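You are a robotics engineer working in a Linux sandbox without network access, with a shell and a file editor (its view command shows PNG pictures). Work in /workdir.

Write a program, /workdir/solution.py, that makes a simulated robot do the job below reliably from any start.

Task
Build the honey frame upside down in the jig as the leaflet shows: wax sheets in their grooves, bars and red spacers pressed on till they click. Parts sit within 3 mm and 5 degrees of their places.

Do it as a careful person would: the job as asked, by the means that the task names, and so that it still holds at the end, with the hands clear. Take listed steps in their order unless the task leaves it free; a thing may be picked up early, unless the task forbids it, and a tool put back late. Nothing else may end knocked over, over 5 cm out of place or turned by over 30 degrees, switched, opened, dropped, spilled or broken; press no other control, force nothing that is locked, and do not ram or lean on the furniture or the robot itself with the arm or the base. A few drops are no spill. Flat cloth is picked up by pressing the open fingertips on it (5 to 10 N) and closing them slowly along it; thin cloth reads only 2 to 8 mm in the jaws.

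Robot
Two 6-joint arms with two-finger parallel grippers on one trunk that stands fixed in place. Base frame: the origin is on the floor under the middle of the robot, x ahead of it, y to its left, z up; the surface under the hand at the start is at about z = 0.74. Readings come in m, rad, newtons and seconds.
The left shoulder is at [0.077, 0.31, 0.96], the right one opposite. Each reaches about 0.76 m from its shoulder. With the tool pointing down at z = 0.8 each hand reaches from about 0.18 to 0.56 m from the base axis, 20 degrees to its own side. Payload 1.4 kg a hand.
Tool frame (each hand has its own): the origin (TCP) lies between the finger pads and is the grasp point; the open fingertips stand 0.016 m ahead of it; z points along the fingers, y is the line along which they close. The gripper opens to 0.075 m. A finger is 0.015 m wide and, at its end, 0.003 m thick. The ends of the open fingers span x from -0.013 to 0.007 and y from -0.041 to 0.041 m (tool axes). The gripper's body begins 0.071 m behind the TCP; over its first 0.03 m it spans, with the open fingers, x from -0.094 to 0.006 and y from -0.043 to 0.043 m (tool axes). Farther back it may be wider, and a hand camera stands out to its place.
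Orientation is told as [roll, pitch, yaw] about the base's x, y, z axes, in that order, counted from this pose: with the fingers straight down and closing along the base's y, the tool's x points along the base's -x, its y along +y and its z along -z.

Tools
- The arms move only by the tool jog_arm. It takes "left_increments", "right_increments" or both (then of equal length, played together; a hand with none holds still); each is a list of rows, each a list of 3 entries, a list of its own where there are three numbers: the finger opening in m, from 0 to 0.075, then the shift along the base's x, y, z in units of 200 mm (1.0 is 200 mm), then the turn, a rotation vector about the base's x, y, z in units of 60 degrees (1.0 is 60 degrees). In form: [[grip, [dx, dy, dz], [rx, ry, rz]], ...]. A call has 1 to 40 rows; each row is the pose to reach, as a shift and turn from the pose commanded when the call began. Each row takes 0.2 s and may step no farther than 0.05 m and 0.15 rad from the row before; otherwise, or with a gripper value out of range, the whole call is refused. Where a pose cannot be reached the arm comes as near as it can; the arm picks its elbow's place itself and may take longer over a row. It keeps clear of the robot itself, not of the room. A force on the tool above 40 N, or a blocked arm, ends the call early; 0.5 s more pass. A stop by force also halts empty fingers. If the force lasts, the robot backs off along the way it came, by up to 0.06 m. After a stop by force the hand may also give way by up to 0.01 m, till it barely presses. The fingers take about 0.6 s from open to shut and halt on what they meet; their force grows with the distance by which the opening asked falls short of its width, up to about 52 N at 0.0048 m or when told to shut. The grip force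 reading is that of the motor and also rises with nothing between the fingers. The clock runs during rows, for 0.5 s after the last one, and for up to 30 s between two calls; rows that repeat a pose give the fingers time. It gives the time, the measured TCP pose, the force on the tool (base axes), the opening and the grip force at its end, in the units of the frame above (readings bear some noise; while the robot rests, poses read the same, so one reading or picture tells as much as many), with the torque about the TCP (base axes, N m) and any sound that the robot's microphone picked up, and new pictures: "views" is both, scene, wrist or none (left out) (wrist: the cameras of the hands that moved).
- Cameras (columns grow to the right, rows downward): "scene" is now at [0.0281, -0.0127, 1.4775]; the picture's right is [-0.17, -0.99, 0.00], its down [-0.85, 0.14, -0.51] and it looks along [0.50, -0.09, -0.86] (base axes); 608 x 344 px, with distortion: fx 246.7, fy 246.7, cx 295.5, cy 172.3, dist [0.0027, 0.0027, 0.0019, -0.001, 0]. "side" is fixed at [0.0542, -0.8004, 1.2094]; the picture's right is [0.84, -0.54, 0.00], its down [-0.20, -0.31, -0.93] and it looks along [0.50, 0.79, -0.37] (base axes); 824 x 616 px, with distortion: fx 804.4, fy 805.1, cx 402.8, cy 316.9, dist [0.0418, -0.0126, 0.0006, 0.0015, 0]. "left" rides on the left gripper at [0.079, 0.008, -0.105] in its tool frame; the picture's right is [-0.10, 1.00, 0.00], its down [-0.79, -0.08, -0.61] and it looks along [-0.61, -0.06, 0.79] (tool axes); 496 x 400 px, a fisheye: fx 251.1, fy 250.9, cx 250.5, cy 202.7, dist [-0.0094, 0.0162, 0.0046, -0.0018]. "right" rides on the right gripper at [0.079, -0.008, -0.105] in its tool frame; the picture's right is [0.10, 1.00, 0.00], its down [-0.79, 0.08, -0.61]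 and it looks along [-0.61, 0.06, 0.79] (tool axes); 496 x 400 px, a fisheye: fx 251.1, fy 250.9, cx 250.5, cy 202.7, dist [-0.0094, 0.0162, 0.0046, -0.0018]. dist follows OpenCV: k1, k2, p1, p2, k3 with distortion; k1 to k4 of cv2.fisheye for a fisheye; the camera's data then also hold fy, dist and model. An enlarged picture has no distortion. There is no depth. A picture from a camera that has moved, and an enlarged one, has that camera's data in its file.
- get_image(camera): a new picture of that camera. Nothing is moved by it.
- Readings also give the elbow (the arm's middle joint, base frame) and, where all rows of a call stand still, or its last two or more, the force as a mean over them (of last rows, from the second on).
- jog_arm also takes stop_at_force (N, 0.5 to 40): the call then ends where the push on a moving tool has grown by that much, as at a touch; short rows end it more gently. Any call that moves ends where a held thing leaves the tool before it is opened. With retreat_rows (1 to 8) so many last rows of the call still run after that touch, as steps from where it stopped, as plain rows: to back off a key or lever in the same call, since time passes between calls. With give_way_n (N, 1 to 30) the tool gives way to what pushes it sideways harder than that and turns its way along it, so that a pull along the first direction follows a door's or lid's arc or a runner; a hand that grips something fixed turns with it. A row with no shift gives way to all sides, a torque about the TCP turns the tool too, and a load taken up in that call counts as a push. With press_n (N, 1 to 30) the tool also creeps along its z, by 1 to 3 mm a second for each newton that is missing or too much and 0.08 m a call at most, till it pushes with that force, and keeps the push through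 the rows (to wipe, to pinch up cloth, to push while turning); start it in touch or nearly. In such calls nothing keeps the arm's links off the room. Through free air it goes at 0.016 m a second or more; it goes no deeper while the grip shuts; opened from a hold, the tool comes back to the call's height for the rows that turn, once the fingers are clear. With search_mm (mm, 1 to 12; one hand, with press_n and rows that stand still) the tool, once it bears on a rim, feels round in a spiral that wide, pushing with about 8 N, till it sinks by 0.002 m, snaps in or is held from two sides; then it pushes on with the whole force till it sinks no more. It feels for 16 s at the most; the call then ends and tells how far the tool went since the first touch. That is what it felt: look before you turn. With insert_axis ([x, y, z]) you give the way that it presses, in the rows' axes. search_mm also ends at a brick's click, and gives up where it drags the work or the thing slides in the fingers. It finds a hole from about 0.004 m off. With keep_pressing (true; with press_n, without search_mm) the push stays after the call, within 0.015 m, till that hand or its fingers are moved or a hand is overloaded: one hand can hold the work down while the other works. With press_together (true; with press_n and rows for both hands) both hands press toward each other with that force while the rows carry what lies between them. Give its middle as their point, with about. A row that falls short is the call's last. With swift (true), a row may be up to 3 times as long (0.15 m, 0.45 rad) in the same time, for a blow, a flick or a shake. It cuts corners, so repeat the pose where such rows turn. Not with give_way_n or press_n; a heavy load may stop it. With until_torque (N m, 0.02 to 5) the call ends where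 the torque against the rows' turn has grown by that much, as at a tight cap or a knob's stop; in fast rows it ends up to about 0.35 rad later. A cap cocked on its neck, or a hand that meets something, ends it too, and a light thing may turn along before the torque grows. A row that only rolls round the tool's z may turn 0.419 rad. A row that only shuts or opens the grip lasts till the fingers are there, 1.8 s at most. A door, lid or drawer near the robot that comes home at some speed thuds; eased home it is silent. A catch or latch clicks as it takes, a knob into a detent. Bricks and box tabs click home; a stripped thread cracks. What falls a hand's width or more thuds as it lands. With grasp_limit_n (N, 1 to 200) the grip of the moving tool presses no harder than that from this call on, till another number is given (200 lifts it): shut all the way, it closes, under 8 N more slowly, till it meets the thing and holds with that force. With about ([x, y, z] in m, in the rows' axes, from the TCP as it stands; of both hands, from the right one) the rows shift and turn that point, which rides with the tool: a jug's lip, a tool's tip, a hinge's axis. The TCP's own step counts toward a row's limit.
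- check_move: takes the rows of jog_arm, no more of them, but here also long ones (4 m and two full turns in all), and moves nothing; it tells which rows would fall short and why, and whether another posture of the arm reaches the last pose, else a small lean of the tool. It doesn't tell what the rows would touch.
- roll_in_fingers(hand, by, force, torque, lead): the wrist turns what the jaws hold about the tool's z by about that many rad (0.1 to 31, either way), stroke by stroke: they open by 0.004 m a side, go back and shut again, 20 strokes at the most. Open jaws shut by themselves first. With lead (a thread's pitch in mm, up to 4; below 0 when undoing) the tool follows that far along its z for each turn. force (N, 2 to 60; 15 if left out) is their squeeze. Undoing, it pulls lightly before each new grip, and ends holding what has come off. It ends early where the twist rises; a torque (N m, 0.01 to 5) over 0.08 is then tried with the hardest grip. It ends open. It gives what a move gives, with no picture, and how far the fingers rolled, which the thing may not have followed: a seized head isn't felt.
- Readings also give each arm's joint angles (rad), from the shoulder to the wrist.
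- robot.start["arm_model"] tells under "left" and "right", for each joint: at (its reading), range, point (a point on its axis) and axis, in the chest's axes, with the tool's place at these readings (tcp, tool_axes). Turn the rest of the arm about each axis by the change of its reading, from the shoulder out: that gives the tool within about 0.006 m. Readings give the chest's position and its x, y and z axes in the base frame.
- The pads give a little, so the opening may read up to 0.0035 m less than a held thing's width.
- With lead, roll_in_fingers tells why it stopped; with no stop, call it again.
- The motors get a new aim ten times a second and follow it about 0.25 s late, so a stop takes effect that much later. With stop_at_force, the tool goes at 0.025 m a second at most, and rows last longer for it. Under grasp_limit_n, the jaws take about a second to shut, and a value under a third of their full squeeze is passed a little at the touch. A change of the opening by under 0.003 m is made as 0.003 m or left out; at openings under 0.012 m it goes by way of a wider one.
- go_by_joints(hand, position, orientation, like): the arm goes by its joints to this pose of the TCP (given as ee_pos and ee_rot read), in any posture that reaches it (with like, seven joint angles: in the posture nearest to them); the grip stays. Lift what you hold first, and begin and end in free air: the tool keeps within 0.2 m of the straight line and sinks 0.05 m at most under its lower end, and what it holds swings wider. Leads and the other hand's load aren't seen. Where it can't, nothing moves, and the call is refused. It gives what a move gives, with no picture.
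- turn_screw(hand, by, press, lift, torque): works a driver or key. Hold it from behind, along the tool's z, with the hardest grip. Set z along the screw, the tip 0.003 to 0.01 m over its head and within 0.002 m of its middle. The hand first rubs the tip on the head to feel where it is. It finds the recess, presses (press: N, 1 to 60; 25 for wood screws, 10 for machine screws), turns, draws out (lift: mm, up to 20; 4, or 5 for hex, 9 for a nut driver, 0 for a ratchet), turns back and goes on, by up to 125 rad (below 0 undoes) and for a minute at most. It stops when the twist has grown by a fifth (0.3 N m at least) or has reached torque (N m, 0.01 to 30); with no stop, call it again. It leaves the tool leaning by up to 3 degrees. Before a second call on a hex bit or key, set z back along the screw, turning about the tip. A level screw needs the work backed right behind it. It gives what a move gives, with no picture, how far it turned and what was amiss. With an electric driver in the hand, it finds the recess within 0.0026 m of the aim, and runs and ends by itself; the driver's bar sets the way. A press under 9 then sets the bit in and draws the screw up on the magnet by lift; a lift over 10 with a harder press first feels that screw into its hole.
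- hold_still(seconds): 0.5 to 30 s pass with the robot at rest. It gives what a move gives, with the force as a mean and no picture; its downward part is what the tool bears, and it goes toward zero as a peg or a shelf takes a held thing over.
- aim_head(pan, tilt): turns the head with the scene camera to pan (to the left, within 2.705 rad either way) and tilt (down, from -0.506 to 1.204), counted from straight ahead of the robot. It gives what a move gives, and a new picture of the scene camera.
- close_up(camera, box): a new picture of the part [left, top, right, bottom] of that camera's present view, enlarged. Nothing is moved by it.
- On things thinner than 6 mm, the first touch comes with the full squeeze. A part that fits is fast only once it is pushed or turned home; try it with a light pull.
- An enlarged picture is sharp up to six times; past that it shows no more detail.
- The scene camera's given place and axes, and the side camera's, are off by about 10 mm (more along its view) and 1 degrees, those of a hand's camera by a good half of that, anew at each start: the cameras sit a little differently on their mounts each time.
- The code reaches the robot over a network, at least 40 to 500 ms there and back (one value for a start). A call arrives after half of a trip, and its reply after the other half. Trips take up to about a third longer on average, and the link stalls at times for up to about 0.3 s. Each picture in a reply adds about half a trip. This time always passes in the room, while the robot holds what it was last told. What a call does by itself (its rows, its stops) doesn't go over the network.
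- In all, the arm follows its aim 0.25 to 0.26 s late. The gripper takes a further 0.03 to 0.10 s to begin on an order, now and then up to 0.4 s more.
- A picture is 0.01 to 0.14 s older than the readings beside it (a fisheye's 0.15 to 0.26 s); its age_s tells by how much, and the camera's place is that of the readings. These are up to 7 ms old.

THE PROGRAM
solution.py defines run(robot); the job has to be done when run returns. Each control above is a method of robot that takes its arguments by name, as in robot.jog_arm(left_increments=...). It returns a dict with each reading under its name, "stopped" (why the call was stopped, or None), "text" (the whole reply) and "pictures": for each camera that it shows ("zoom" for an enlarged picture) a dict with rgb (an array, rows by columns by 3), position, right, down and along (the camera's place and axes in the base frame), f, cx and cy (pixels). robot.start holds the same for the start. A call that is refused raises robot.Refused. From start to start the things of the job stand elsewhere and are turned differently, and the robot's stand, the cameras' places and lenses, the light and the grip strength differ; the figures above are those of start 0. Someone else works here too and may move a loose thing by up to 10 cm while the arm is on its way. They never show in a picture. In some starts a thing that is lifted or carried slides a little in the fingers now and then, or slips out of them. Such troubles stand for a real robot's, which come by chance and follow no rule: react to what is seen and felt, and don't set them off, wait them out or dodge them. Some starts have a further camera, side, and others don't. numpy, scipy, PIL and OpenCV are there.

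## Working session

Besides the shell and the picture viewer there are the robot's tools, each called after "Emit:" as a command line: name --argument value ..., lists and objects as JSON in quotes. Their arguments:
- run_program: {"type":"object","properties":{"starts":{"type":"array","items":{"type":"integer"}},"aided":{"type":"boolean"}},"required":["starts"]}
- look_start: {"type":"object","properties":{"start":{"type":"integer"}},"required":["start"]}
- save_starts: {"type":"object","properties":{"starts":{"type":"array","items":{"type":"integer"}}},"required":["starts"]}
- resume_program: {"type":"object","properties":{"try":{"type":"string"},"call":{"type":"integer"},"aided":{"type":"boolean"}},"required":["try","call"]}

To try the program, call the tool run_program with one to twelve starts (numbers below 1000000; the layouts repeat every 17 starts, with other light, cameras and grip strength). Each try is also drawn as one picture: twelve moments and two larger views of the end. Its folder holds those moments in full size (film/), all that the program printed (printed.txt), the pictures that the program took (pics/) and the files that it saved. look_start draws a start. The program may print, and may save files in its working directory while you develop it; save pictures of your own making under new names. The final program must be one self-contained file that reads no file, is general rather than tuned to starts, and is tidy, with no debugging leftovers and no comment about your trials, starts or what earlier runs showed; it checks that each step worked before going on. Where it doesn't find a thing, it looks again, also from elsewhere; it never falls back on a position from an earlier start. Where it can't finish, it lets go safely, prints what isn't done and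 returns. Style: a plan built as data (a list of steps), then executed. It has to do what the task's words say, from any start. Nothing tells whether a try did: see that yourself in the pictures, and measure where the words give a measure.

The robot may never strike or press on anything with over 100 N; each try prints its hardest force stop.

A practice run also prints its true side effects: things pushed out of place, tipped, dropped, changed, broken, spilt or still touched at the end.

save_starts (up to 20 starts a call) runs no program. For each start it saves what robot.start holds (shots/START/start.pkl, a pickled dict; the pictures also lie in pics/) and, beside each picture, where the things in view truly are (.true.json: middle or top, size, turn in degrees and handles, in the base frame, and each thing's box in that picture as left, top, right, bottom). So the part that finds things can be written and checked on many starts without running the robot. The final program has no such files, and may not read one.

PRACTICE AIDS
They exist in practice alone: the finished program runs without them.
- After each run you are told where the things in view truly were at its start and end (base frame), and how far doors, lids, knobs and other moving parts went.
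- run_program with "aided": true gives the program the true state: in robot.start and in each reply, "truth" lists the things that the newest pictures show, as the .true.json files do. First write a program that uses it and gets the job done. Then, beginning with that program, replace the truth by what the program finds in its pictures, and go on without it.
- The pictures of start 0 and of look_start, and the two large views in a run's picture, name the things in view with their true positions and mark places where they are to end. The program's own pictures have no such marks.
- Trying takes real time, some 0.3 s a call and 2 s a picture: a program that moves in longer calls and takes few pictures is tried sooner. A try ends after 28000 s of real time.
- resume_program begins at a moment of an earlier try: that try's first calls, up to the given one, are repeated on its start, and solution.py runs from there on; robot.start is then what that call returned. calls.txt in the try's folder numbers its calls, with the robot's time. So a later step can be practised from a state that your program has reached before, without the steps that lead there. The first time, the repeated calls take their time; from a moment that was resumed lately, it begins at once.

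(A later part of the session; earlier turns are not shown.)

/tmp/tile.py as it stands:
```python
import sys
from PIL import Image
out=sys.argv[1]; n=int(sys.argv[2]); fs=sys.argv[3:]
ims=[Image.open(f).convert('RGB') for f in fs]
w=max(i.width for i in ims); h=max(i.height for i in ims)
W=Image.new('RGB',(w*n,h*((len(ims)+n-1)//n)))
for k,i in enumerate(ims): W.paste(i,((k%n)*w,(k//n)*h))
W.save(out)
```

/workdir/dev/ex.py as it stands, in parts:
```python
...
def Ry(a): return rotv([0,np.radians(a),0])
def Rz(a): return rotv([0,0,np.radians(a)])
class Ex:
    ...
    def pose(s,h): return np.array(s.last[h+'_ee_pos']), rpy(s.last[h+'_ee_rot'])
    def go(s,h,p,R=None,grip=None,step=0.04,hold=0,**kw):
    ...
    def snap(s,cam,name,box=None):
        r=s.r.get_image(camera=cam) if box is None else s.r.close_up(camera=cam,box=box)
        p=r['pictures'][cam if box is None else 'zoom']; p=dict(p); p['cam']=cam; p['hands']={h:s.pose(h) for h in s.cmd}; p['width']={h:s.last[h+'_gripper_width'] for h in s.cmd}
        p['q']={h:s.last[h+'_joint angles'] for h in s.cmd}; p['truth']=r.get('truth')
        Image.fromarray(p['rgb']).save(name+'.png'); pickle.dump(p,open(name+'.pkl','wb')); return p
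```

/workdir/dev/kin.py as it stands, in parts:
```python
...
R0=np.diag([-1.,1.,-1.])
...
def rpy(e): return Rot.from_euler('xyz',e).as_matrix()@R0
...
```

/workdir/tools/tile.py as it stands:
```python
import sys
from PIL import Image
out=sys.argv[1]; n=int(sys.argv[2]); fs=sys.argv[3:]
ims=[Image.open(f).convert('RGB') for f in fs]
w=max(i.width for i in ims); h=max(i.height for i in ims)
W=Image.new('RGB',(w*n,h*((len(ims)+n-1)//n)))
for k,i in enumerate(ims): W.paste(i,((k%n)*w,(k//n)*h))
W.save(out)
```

```bash
cd /workdir/runs/003_start2; head -72 printed.txt | cut -c1-140; python3 /tmp/tile.py /tmp/a.png 3 l1.png l1z.png l2.png l3.png r1.png s4.png
```

```text
left t 1.2 cmd [0.3  0.42 0.96] err mm [-0.7  0.6  3.2] deg [ 0.29 -0.29  0.  ] F [-0.5, 1.2, 1.6] None
clock: 1.2
left_ee_pos: [0.2993, 0.4206, 0.9632]
left_ee_rot: [0.005, -0.005, 0.0]
left_wrist_force: [-0.5, 1.2, 1.6]
left_ft_torque: [-0.04, -0.01, -0.08]
left_gripper_width: 0.0749
left_grip_force: 0.0
left_joint angles: [-0.401, 0.131, 0.0, 1.751, 1.251, 1.574, -0.401]
left_elbow: [0.1098, 0.3209, 1.2219]
right_ee_pos: [0.2811, -0.4348, 0.9621]
right_ee_rot: [-0.016, 0.005, -0.005]
right_wrist_force: [0.4, 0.9, -0.1]
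right_ft_torque: [-0.03, 0.01, 0.02]
right_gripper_width: 0.0749
right_grip_force: 0.1
right_joint angles: [-0.463, 0.096, 0.0, 1.796, 1.246, 1.588, -0.457]
right_elbow: [0.1011, -0.3201, 1.2229]
left joints allow a turn about the tool's z of: [1.745, -2.618]
chest position: [-0.0002, -0.0001, 0.96]
chest axes: [[1.0, 0.0, 0.0], [0.0, 1.0, 0.0], [0.0, 0.0, 1.0]]
head pan, tilt: [0.178, 1.058]
left t 3.1 cmd [0.36 0.36 0.93] err mm [ 1.8  0.9 -1.2] deg [ 0.35  0.49 -0.03] F [2.5, 0.7, 0.8] None
left t 5.5 cmd [0.44 0.32 0.9 ] err mm [ 2.8 -0.2  4.4] deg [ 0.15 -0.18 -0.37] F [2.0, 0.1, 1.2] None
left t 8.4 cmd [0.4  0.18 0.86] err mm [-1.3  1.5  1.1] deg [ 0.34 -0.39  0.78] F [-1.1, 1.0, -0.3] None
right t 11.7 cmd [ 0.4  -0.15  0.9 ] err mm [-3.4 -4.4  0.5] deg [-0.67  0.39 -0.81] F [-2.9, -1.1, -1.5] None
left t 12.9 cmd [0.401 0.18  0.86 ] err mm [-2.6  1.5  0.4] deg [ 0.33 -0.18  0.63] F [-2.7, 1.3, 0.7] None
left t 13.6 cmd [0.402 0.18  0.86 ] err mm [-3.1  1.5  0.1] deg [ 0.42 -0.24  0.67] F [-2.3, 1.8, -0.6] None
left t 14.4 cmd [0.403 0.18  0.86 ] err mm [-1.7  0.9  0.6] deg [ 0.34 -0.39  0.56] F [-3.8, 0.9, 0.1] None
left t 15.2 cmd [0.404 0.18  0.86 ] err mm [-1.5  0.9  0.8] deg [ 0.28 -0.49  0.56] F [-3.4, 1.4, -0.6] None
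left t 15.9 cmd [0.405 0.18  0.86 ] err mm [-1.   1.   0.8] deg [ 0.37 -0.54  0.6 ] F [-3.9, 1.0, 0.1] None
left t 16.7 cmd [0.406 0.18  0.86 ] err mm [-1.4  0.6  0.7] deg [ 0.32 -0.64  0.6 ] F [-3.4, 1.0, -0.3] None
left t 17.4 cmd [0.407 0.18  0.86 ] err mm [-0.9  0.7  0.6] deg [ 0.32 -0.64  0.54] F [-2.5, -0.4, 0.5] None
left t 18.2 cmd [0.408 0.18  0.86 ] err mm [-1.   0.6  0.4] deg [ 0.26 -0.74  0.54] F [-4.8, -0.2, -0.8] None
left t 18.9 cmd [0.407 0.18  0.86 ] err mm [-0.1  0.5  0.6] deg [ 0.21 -0.71  0.4 ] F [-1.0, -0.6, -1.1] None
left t 19.7 cmd [0.406 0.18  0.86 ] err mm [1.  0.5 0.6] deg [ 0.21 -0.71  0.4 ] F [-1.0, 0.0, -0.7] None
left t 20.5 cmd [0.405 0.18  0.86 ] err mm [1.9 0.3 0.6] deg [ 0.21 -0.71  0.4 ] F [-0.4, 0.9, -0.1] None
left t 21.2 cmd [0.404 0.18  0.86 ] err mm [ 2.8 -0.1  0.8] deg [ 0.21 -0.71  0.4 ] F [1.2, -0.3, -0.6] None
left t 22.0 cmd [0.403 0.18  0.86 ] err mm [3.4 0.  0.6] deg [ 0.27 -0.61  0.4 ] F [1.1, -0.3, 0.1] None
left t 22.7 cmd [0.402 0.18  0.86 ] err mm [ 1.8  0.5 -1.2] deg [ 0.39 -0.29  0.38] F [2.5, -0.8, 0.7] None
left t 23.5 cmd [0.401 0.18  0.86 ] err mm [ 2.7  0.4 -1.2] deg [ 0.42 -0.24  0.27] F [2.9, -0.1, 0.3] None
left t 24.2 cmd [0.4  0.18 0.86] err mm [ 2.2  0.6 -2.5] deg [0.44 0.01 0.23] F [2.9, -0.5, 0.5] None
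left t 25.0 cmd [0.4   0.181 0.86 ] err mm [ 2.2 -0.4 -2.5] deg [0.44 0.01 0.23] F [2.6, -0.5, -0.1] None
left t 25.8 cmd [0.4   0.182 0.86 ] err mm [ 2.1 -0.6 -2.3] deg [0.44 0.01 0.34] F [2.3, -0.7, -0.4] None
left t 26.5 cmd [0.4   0.183 0.86 ] err mm [ 1.9 -1.1 -2.3] deg [0.44 0.01 0.34] F [3.2, -0.8, -0.3] None
left t 27.3 cmd [0.4   0.184 0.86 ] err mm [ 0.1 -1.  -3.6] deg [0.59 0.26 0.34] F [2.7, -0.9, -1.1] None
left t 28.0 cmd [0.4   0.185 0.86 ] err mm [ 0.2 -1.5 -3.7] deg [0.59 0.26 0.23] F [2.6, -1.8, 0.0] None
left t 28.8 cmd [0.4   0.186 0.86 ] err mm [ 0.4 -1.5 -3.9] deg [0.59 0.26 0.23] F [3.0, -1.6, 0.6] None
left t 29.6 cmd [0.4   0.187 0.86 ] err mm [ 0.7 -1.6 -2.8] deg [0.53 0.16 0.23] F [2.6, -1.4, -0.5] None
left t 30.3 cmd [0.4   0.188 0.86 ] err mm [ 1.2 -1.8 -2.9] deg [0.53 0.16 0.23] F [2.4, -1.2, -0.4] None
left t 31.1 cmd [0.4   0.187 0.86 ] err mm [ 1.1 -1.  -2.9] deg [0.53 0.16 0.23] F [2.6, -0.8, 0.0] None
left t 31.8 cmd [0.4   0.186 0.86 ] err mm [ 1.1  0.1 -2.9] deg [0.53 0.16 0.23] F [3.4, -1.3, -0.2] None
left t 32.6 cmd [0.4   0.185 0.86 ] err mm [ 0.5 -0.2 -2.8] deg [0.53 0.16 0.06] F [2.7, 0.2, -0.2] None
left t 33.3 cmd [0.4   0.184 0.86 ] err mm [ 0.5  0.6 -2.8] deg [0.53 0.16 0.06] F [2.2, -0.6, 0.2] None
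left t 34.1 cmd [0.4   0.183 0.86 ] err mm [ 0.4  1.4 -2.9] deg [0.53 0.16 0.06] F [1.5, 0.6, -0.7] None
left t 34.9 cmd [0.4   0.182 0.86 ] err mm [ 0.4  1.9 -2.8] deg [ 0.53  0.16 -0.06] F [1.0, 0.0, 0.3] None
left t 35.6 cmd [0.4   0.181 0.86 ] err mm [-0.1  2.  -2.7] deg [ 0.53  0.16 -0.06] F [2.4, 0.1, -0.9] None
left t 36.4 cmd [0.4  0.18 0.86] err mm [-0.1  2.5 -2.7] deg [ 0.44  0.22 -0.1 ] F [1.0, -0.9, -1.3] None
left t 37.1 cmd [0.4   0.18  0.861] err mm [-0.1  2.4 -3.6] deg [ 0.44  0.22 -0.1 ] F [2.0, 0.8, -0.8] None
left t 37.9 cmd [0.4   0.18  0.862] err mm [-0.2  2.2 -4.5] deg [ 0.44  0.22 -0.1 ] F [1.4, 1.7, -1.7] None
left t 38.6 cmd [0.4   0.18  0.863] err mm [-0.4  2.3 -5.5] deg [ 0.44  0.22 -0.1 ] F [1.2, 0.6, -1.3] None
left t 39.4 cmd [0.4   0.18  0.864] err mm [-1.5  2.4 -6.5] deg [ 0.5   0.44 -0.12] F [0.5, 0.9, -1.1] None
left t 40.2 cmd [0.4   0.18  0.865] err mm [-2.2  2.5 -7.6] deg [ 0.54  0.62 -0.14] F [0.1, 0.7, -1.3] None
left t 40.9 cmd [0.4   0.18  0.866] err mm [-2.7  2.4 -7.2] deg [ 0.6   0.72 -0.14] F [-1.6, 1.6, -1.9] None
left t 41.7 cmd [0.4   0.18  0.867] err mm [-3.   2.6 -7.9] deg [ 0.6   0.72 -0.14] F [0.7, 0.1, -2.4] None
left t 42.4 cmd [0.4   0.18  0.868] err mm [-3.1  2.6 -7.6] deg [ 0.6   0.72 -0.14] F [-0.4, 0.1, -1.8] None
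left t 43.2 cmd [0.4   0.18  0.867] err mm [-3.   2.5 -6.6] deg [ 0.6   0.72 -0.14] F [0.5, 0.9, -1.3] None
left t 44.0 cmd [0.4   0.18  0.866] err mm [-2.9  2.6 -5.5] deg [ 0.6   0.72 -0.14] F [-0.1, 0.9, -2.1] None
left t 44.7 cmd [0.4   0.18  0.865] err mm [-2.9  2.6 -4.5] deg [ 0.6   0.72 -0.14] F [0.2, 0.4, -1.5] None
left t 45.5 cmd [0.4   0.18  0.864] err mm [-2.8  2.6 -3.5] deg [ 0.6   0.72 -0.14] F [0.4, 0.6, -1.8] None
left t 46.2 cmd [0.4   0.18  0.863] err mm [-2.6  2.3 -2.4] deg [ 0.54  0.62 -0.14] F [1.9, 0.7, -1.2] None
left t 47.0 cmd [0.4   0.18  0.862] err mm [-2.2  2.2 -1.5] deg [ 0.49  0.52 -0.14] F [-1.1, 0.3, -0.5] None
```

View /tmp/a.png

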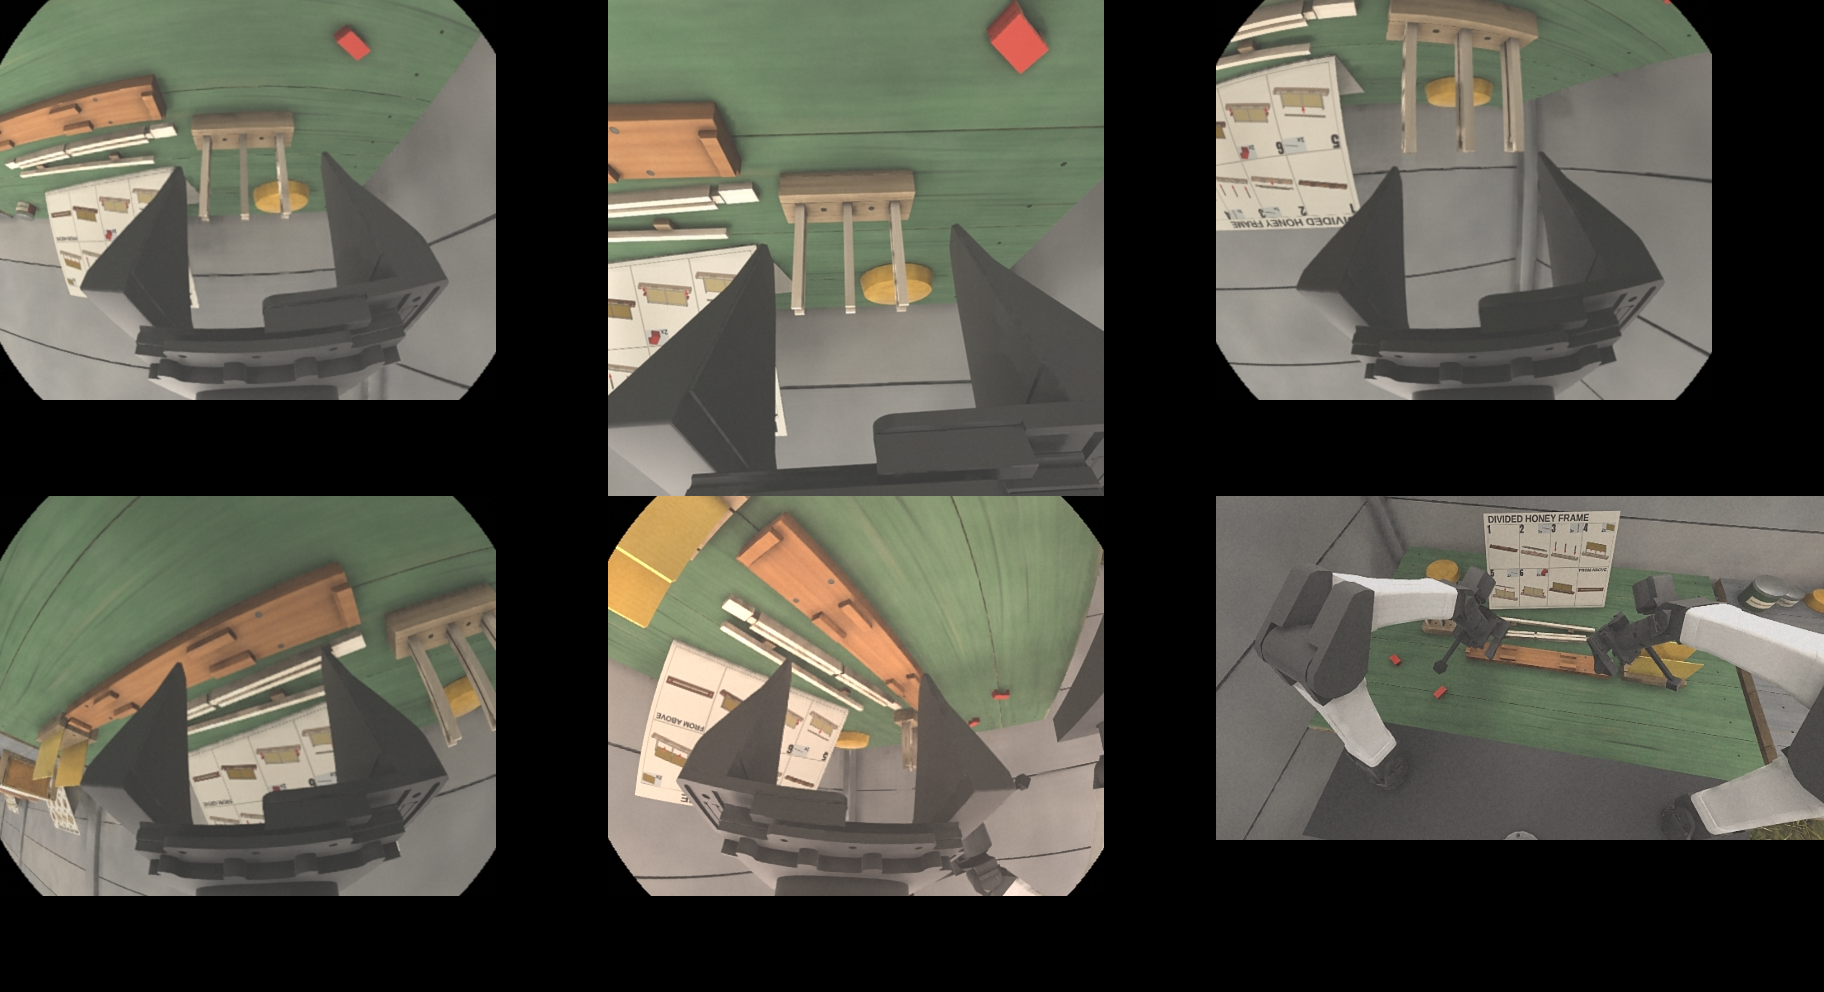

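```bash
cd /workdir; cat >> dev/ex.py <<'E'
    def campose(s,cam):
        p0=s.r.start['pictures'][cam]; Rc=np.array([p0['right'],p0['down'],p0['along']]).T; c=np.array(p0['position'])
        if cam in('left','right'):
            pa=np.array(s.r.start[cam+'_ee_pos']); Ra=rpy(s.r.start[cam+'_ee_rot']); pb,Rb=s.pose(cam)
            c=pb+Rb@Ra.T@(c-pa); Rc=Rb@Ra.T@Rc
        return c,Rc,p0
    def zoom(s,cam,name,X,z=4):
        c,Rc,p0=s.campose(cam); v=Rc.T@(np.array(X)-c)
        if p0['model']=='fisheye':
            r=np.hypot(v[0],v[1]); th=np.arctan2(r,v[2]); u=v[:2]/r*th
        else: u=v[:2]/v[2]
        u=u*p0['f']+[p0['cx'],p0['cy']]; H,W=p0['rgb'].shape[:2]
        hw=np.array([W,H])/2/z; u=np.clip(u,hw,np.array([W,H])-hw)
        return s.snap(cam,name,[float(a) for a in np.r_[u-hw,u+hw]])
    def look(s,h,X,az,el,dist,ahead=0.0,**kw):
        "put camera so that X is seen 'ahead' degrees before the optical axis"
        d=Rz(az)@Ry(el)@np.array([1.,0,0]); c=np.array(X)-d*dist
        R=Rz(az)@Ry(-(90-el-37.6+ahead))@R0
        return s.go(h,c-R@np.array([.079,0,-.105]),R,**kw)
E
cat > solution.py <<'E'
import sys; sys.path.insert(0,'/workdir/dev')
from ex import *
def run(robot):
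    e=Ex(robot); y0=0.05
    e.zoom('scene','s_a',[0.52,y0+0.19,0.76],5)
    e.zoom('scene','s_b',[0.52,y0,0.76],5)
    e.zoom('scene','s_c',[0.52,y0-0.19,0.76],5)
    e.zoom('scene','s_d',[0.54,y0+0.3,0.82],4)
    e.zoom('scene','s_e',[0.48,y0-0.385,0.80],3.5)
    e.zoom('scene','s_f',[0.5,y0,0.78],1.5)
    e.go('left',[0.30,0.42,0.96],R0)
    sp=[0.301,0.296,0.747]
    e.go('left',[0.30,0.34,0.85],Rz(-29-30)@R0)
    e.look('left',sp,-75,35,0.17,ahead=10,hold=2); e.zoom('left','sp1',sp,3)
    e.go('left',e.cmd['left'][0]+[0,0,0.1])
    e.look('left',sp,30,45,0.19,ahead=15,hold=2); e.zoom('left','sp2',sp,3)
    e.go('left',e.cmd['left'][0]+[0,0,0.1])
    X=[0.541,0.23,0.75]
    e.look('left',X,-20,50,0.2,ahead=20,hold=2); e.zoom('left','tb1',X,3); e.snap('left','tb1w')
    X2=[0.48,0.27,0.765]; e.zoom('left','j1',X2,3)
    X2=[0.48,0.14,0.765]; e.zoom('left','j2',X2,3)
    e.look('left',X,-15,22,0.22,ahead=10,hold=2); e.zoom('left','tb2',X,3); e.zoom('left','tb2w',X,1.5)
    e.go('left',e.cmd['left'][0]+[0,0,0.1])
    X=[0.54,0.305,0.875]
    e.go('left',[0.42,0.25,0.95])
    e.look('left',X,25,25,0.2,ahead=18,hold=2); e.zoom('left','sb1',X,3); e.zoom('left','sb1w',X,1.5)
    X=[0.567,-0.139,0.75]
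    e.go('right',[0.33,-0.3,0.96],R0)
    e.look('right',X,45,40,0.2,ahead=20,hold=2); e.zoom('right','tb3',X,3); e.zoom('right','tb3w',X,1.5)
    e.zoom('right','bb1',[0.605,-0.15,0.755],3)
    e.go('right',[0.35,-0.25,0.96])
    X=[0.451,-0.25,0.80]
    e.look('right',X,10,15,0.24,ahead=15,hold=2); e.zoom('right','w1',[0.451,-0.25,0.86],3); e.zoom('right','w1w',X,1.5)
E
```

```text
(no output)
```

Emit:
run_program --starts '[2]' --aided true

```text
start 2: the program ran to its end; ended at 32 s after 36 calls; force stops 0; side effects: none; picture: runs/004_start2/film.png
truly, at the start (base frame, m): grooved top bar middle [0.555, 0.039, 0.748], turned -86.0 degrees; wax foundation sheet middle [0.451, -0.335, 0.804], turned -90.0 degrees; wax foundation sheet middle [0.509, -0.335, 0.804], turned -90.0 degrees; side bar middle [0.54, 0.405, 0.816], turned -90.0 degrees; side bar middle [0.54, 0.355, 0.816], turned -90.0 degrees; side bar middle [0.54, 0.305, 0.816], turned -90.0 degrees; thin bottom bar middle [0.605, 0.02, 0.755], turned -90.0 degrees; frame spacer middle [0.388, 0.475, 0.747], turned 145.0 degrees; frame spacer middle [0.301, 0.296, 0.747], turned -119.0 degrees
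truly, at the end (base frame, m): grooved top bar middle [0.555, 0.039, 0.748], turned -86.0 degrees; wax foundation sheet middle [0.451, -0.335, 0.804], turned -90.0 degrees; wax foundation sheet middle [0.509, -0.335, 0.804], turned -90.0 degrees; side bar middle [0.54, 0.405, 0.816], turned -90.0 degrees; side bar middle [0.54, 0.355, 0.816], turned -90.0 degrees; side bar middle [0.54, 0.305, 0.816], turned -90.0 degrees; thin bottom bar middle [0.605, 0.02, 0.755], turned -90.0 degrees; frame spacer middle [0.388, 0.475, 0.747], turned 145.0 degrees; frame spacer middle [0.301, 0.296, 0.747], turned -119.0 degrees; beeswax cake middle [0.8, 0.44, 0.756], turned -90.0 degrees; honey frame leaflet middle [0.785, 0.03, 0.873], turned -80.0 degrees
left t 2.3 cmd [0.3  0.42 0.96] err mm [-1.2  0.3  4. ] deg [ 0.4  -0.4  -0.11] F [0.1, 1.5, 1.8] None
left t 4.5 cmd [0.3  0.34 0.85] err mm [-1.3  0.8  0.3] deg [-0.1  -0.06  0.62] F [2.6, 0.1, 0.4] None
left t 6.5 cmd [0.2956 0.3161 0.7876] err mm [1.8828 0.2112 3.6568] deg [ 0.35 -0.17  0.13] F [0.1, -1.8, 0.5] None
left t 7.8 cmd [0.2956 0.3161 0.8876] err mm [-3.0172  0.0112 -3.9432] deg [0.05 0.96 0.04] F [-1.5, -3.3, -1.2] None
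left t 11.8 cmd [0.2826 0.2854 0.8144] err mm [-1.0547  0.2494  0.1225] deg [-0.18 -0.11 -0.06] F [-0.5, 0.7, 0.5] None
left t 13.2 cmd [0.2826 0.2854 0.9144] err mm [-2.4547 -0.7506 -5.9775] deg [-0.15  0.57 -0.03] F [-0.9, -1.1, -2.8] None
left t 15.5 cmd [0.5264 0.2353 0.8362] err mm [-0.1291 -1.0034  3.4639] deg [ 0.08 -0.88  0.85] F [-4.8, 1.0, -0.1] None
left t 17.9 cmd [0.4678 0.2496 0.8037] err mm [-1.2153 -1.3098 -3.9534] deg [ 0.75  0.93 -0.01] F [3.2, -1.3, -2.0] None
left t 19.4 cmd [0.4678 0.2496 0.9037] err mm [-4.3153  0.1902 -8.4534] deg [0.54 0.81 0.07] F [-0.7, -1.6, -3.6] None
left t 20.4 cmd [0.42 0.25 0.95] err mm [6.  0.9 2.5] deg [ 0.13 -0.68  0.08] F [4.5, 0.1, 1.2] None
left t 22.6 cmd [0.4938 0.2834 0.942 ] err mm [-1.4523  0.1657  1.0524] deg [-0.17 -0.5  -0.27] F [-3.0, 2.2, -0.5] None
right t 24.3 cmd [ 0.33 -0.3   0.96] err mm [-2.6 -2.3 -1.3] deg [-0.29  0.23  0.29] F [-4.1, -0.7, -1.3] None
right t 26.9 cmd [ 0.5456 -0.1604  0.8322] err mm [-3.1134 -3.8134  2.4666] deg [-0.57  0.44 -0.77] F [-4.0, -2.0, 1.0] None
right t 29.5 cmd [ 0.35 -0.25  0.96] err mm [4.1 0.6 0.4] deg [-0.48 -0.2  -0.44] F [2.9, 1.8, 1.5] None
right t 31.6 cmd [ 0.3521 -0.2674  0.8606] err mm [ 2.9046 -0.2605  4.1578] deg [-0.23 -0.48  0.42] F [-0.3, -1.3, 1.8] None
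```

```bash
cd /workdir/runs/004_start2; python3 /tmp/tile.py /tmp/a.png 3 sp1.png sp2.png tb1.png j1.png j2.png tb2.png;  python3 /tmp/tile.py /tmp/b.png 3 sb1.png sb1w.png tb3.png bb1.png w1.png w1w.png
```

```text
(no output)
```

View /tmp/a.png

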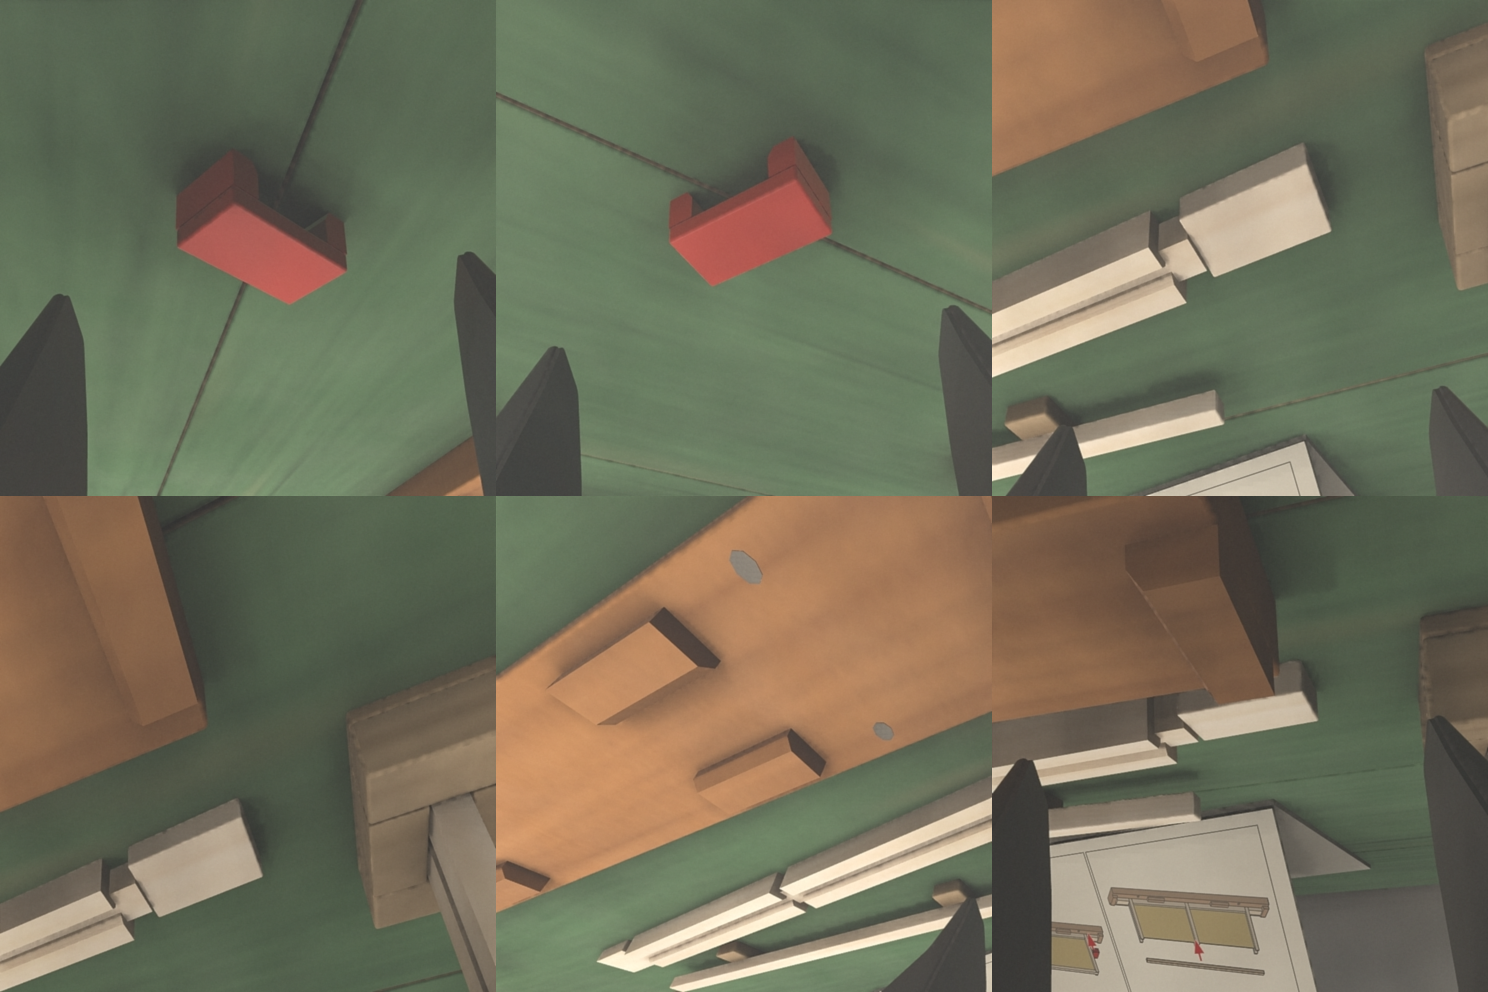

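View /tmp/b.png

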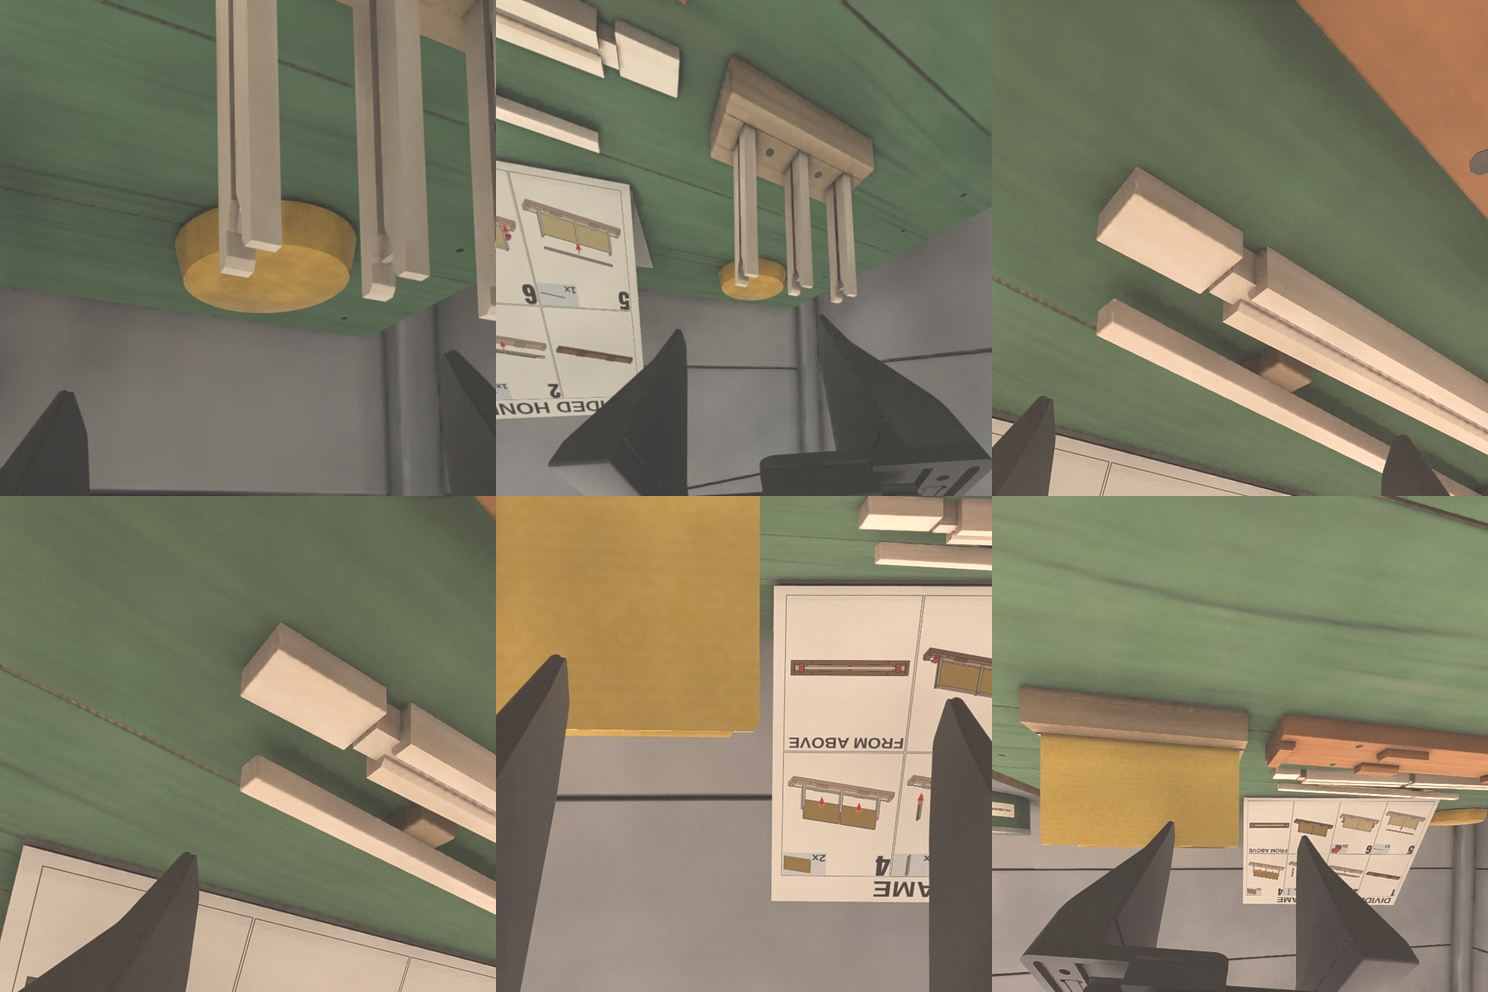

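```bash
cd /workdir/runs/004_start2; python3 - <<'E'
from PIL import Image
ims=[Image.open(f's_{c}.png') for c in 'abcd']
W=Image.new('RGB',(1824,1038))
for k,i in enumerate(ims): W.paste(i.resize((912,519),Image.BICUBIC).point(lambda v:min(255,int(v*1.4))),((k%2)*912,(k//2)*519))
W.save('/tmp/a.png')
E
```

```text
(no output)
```

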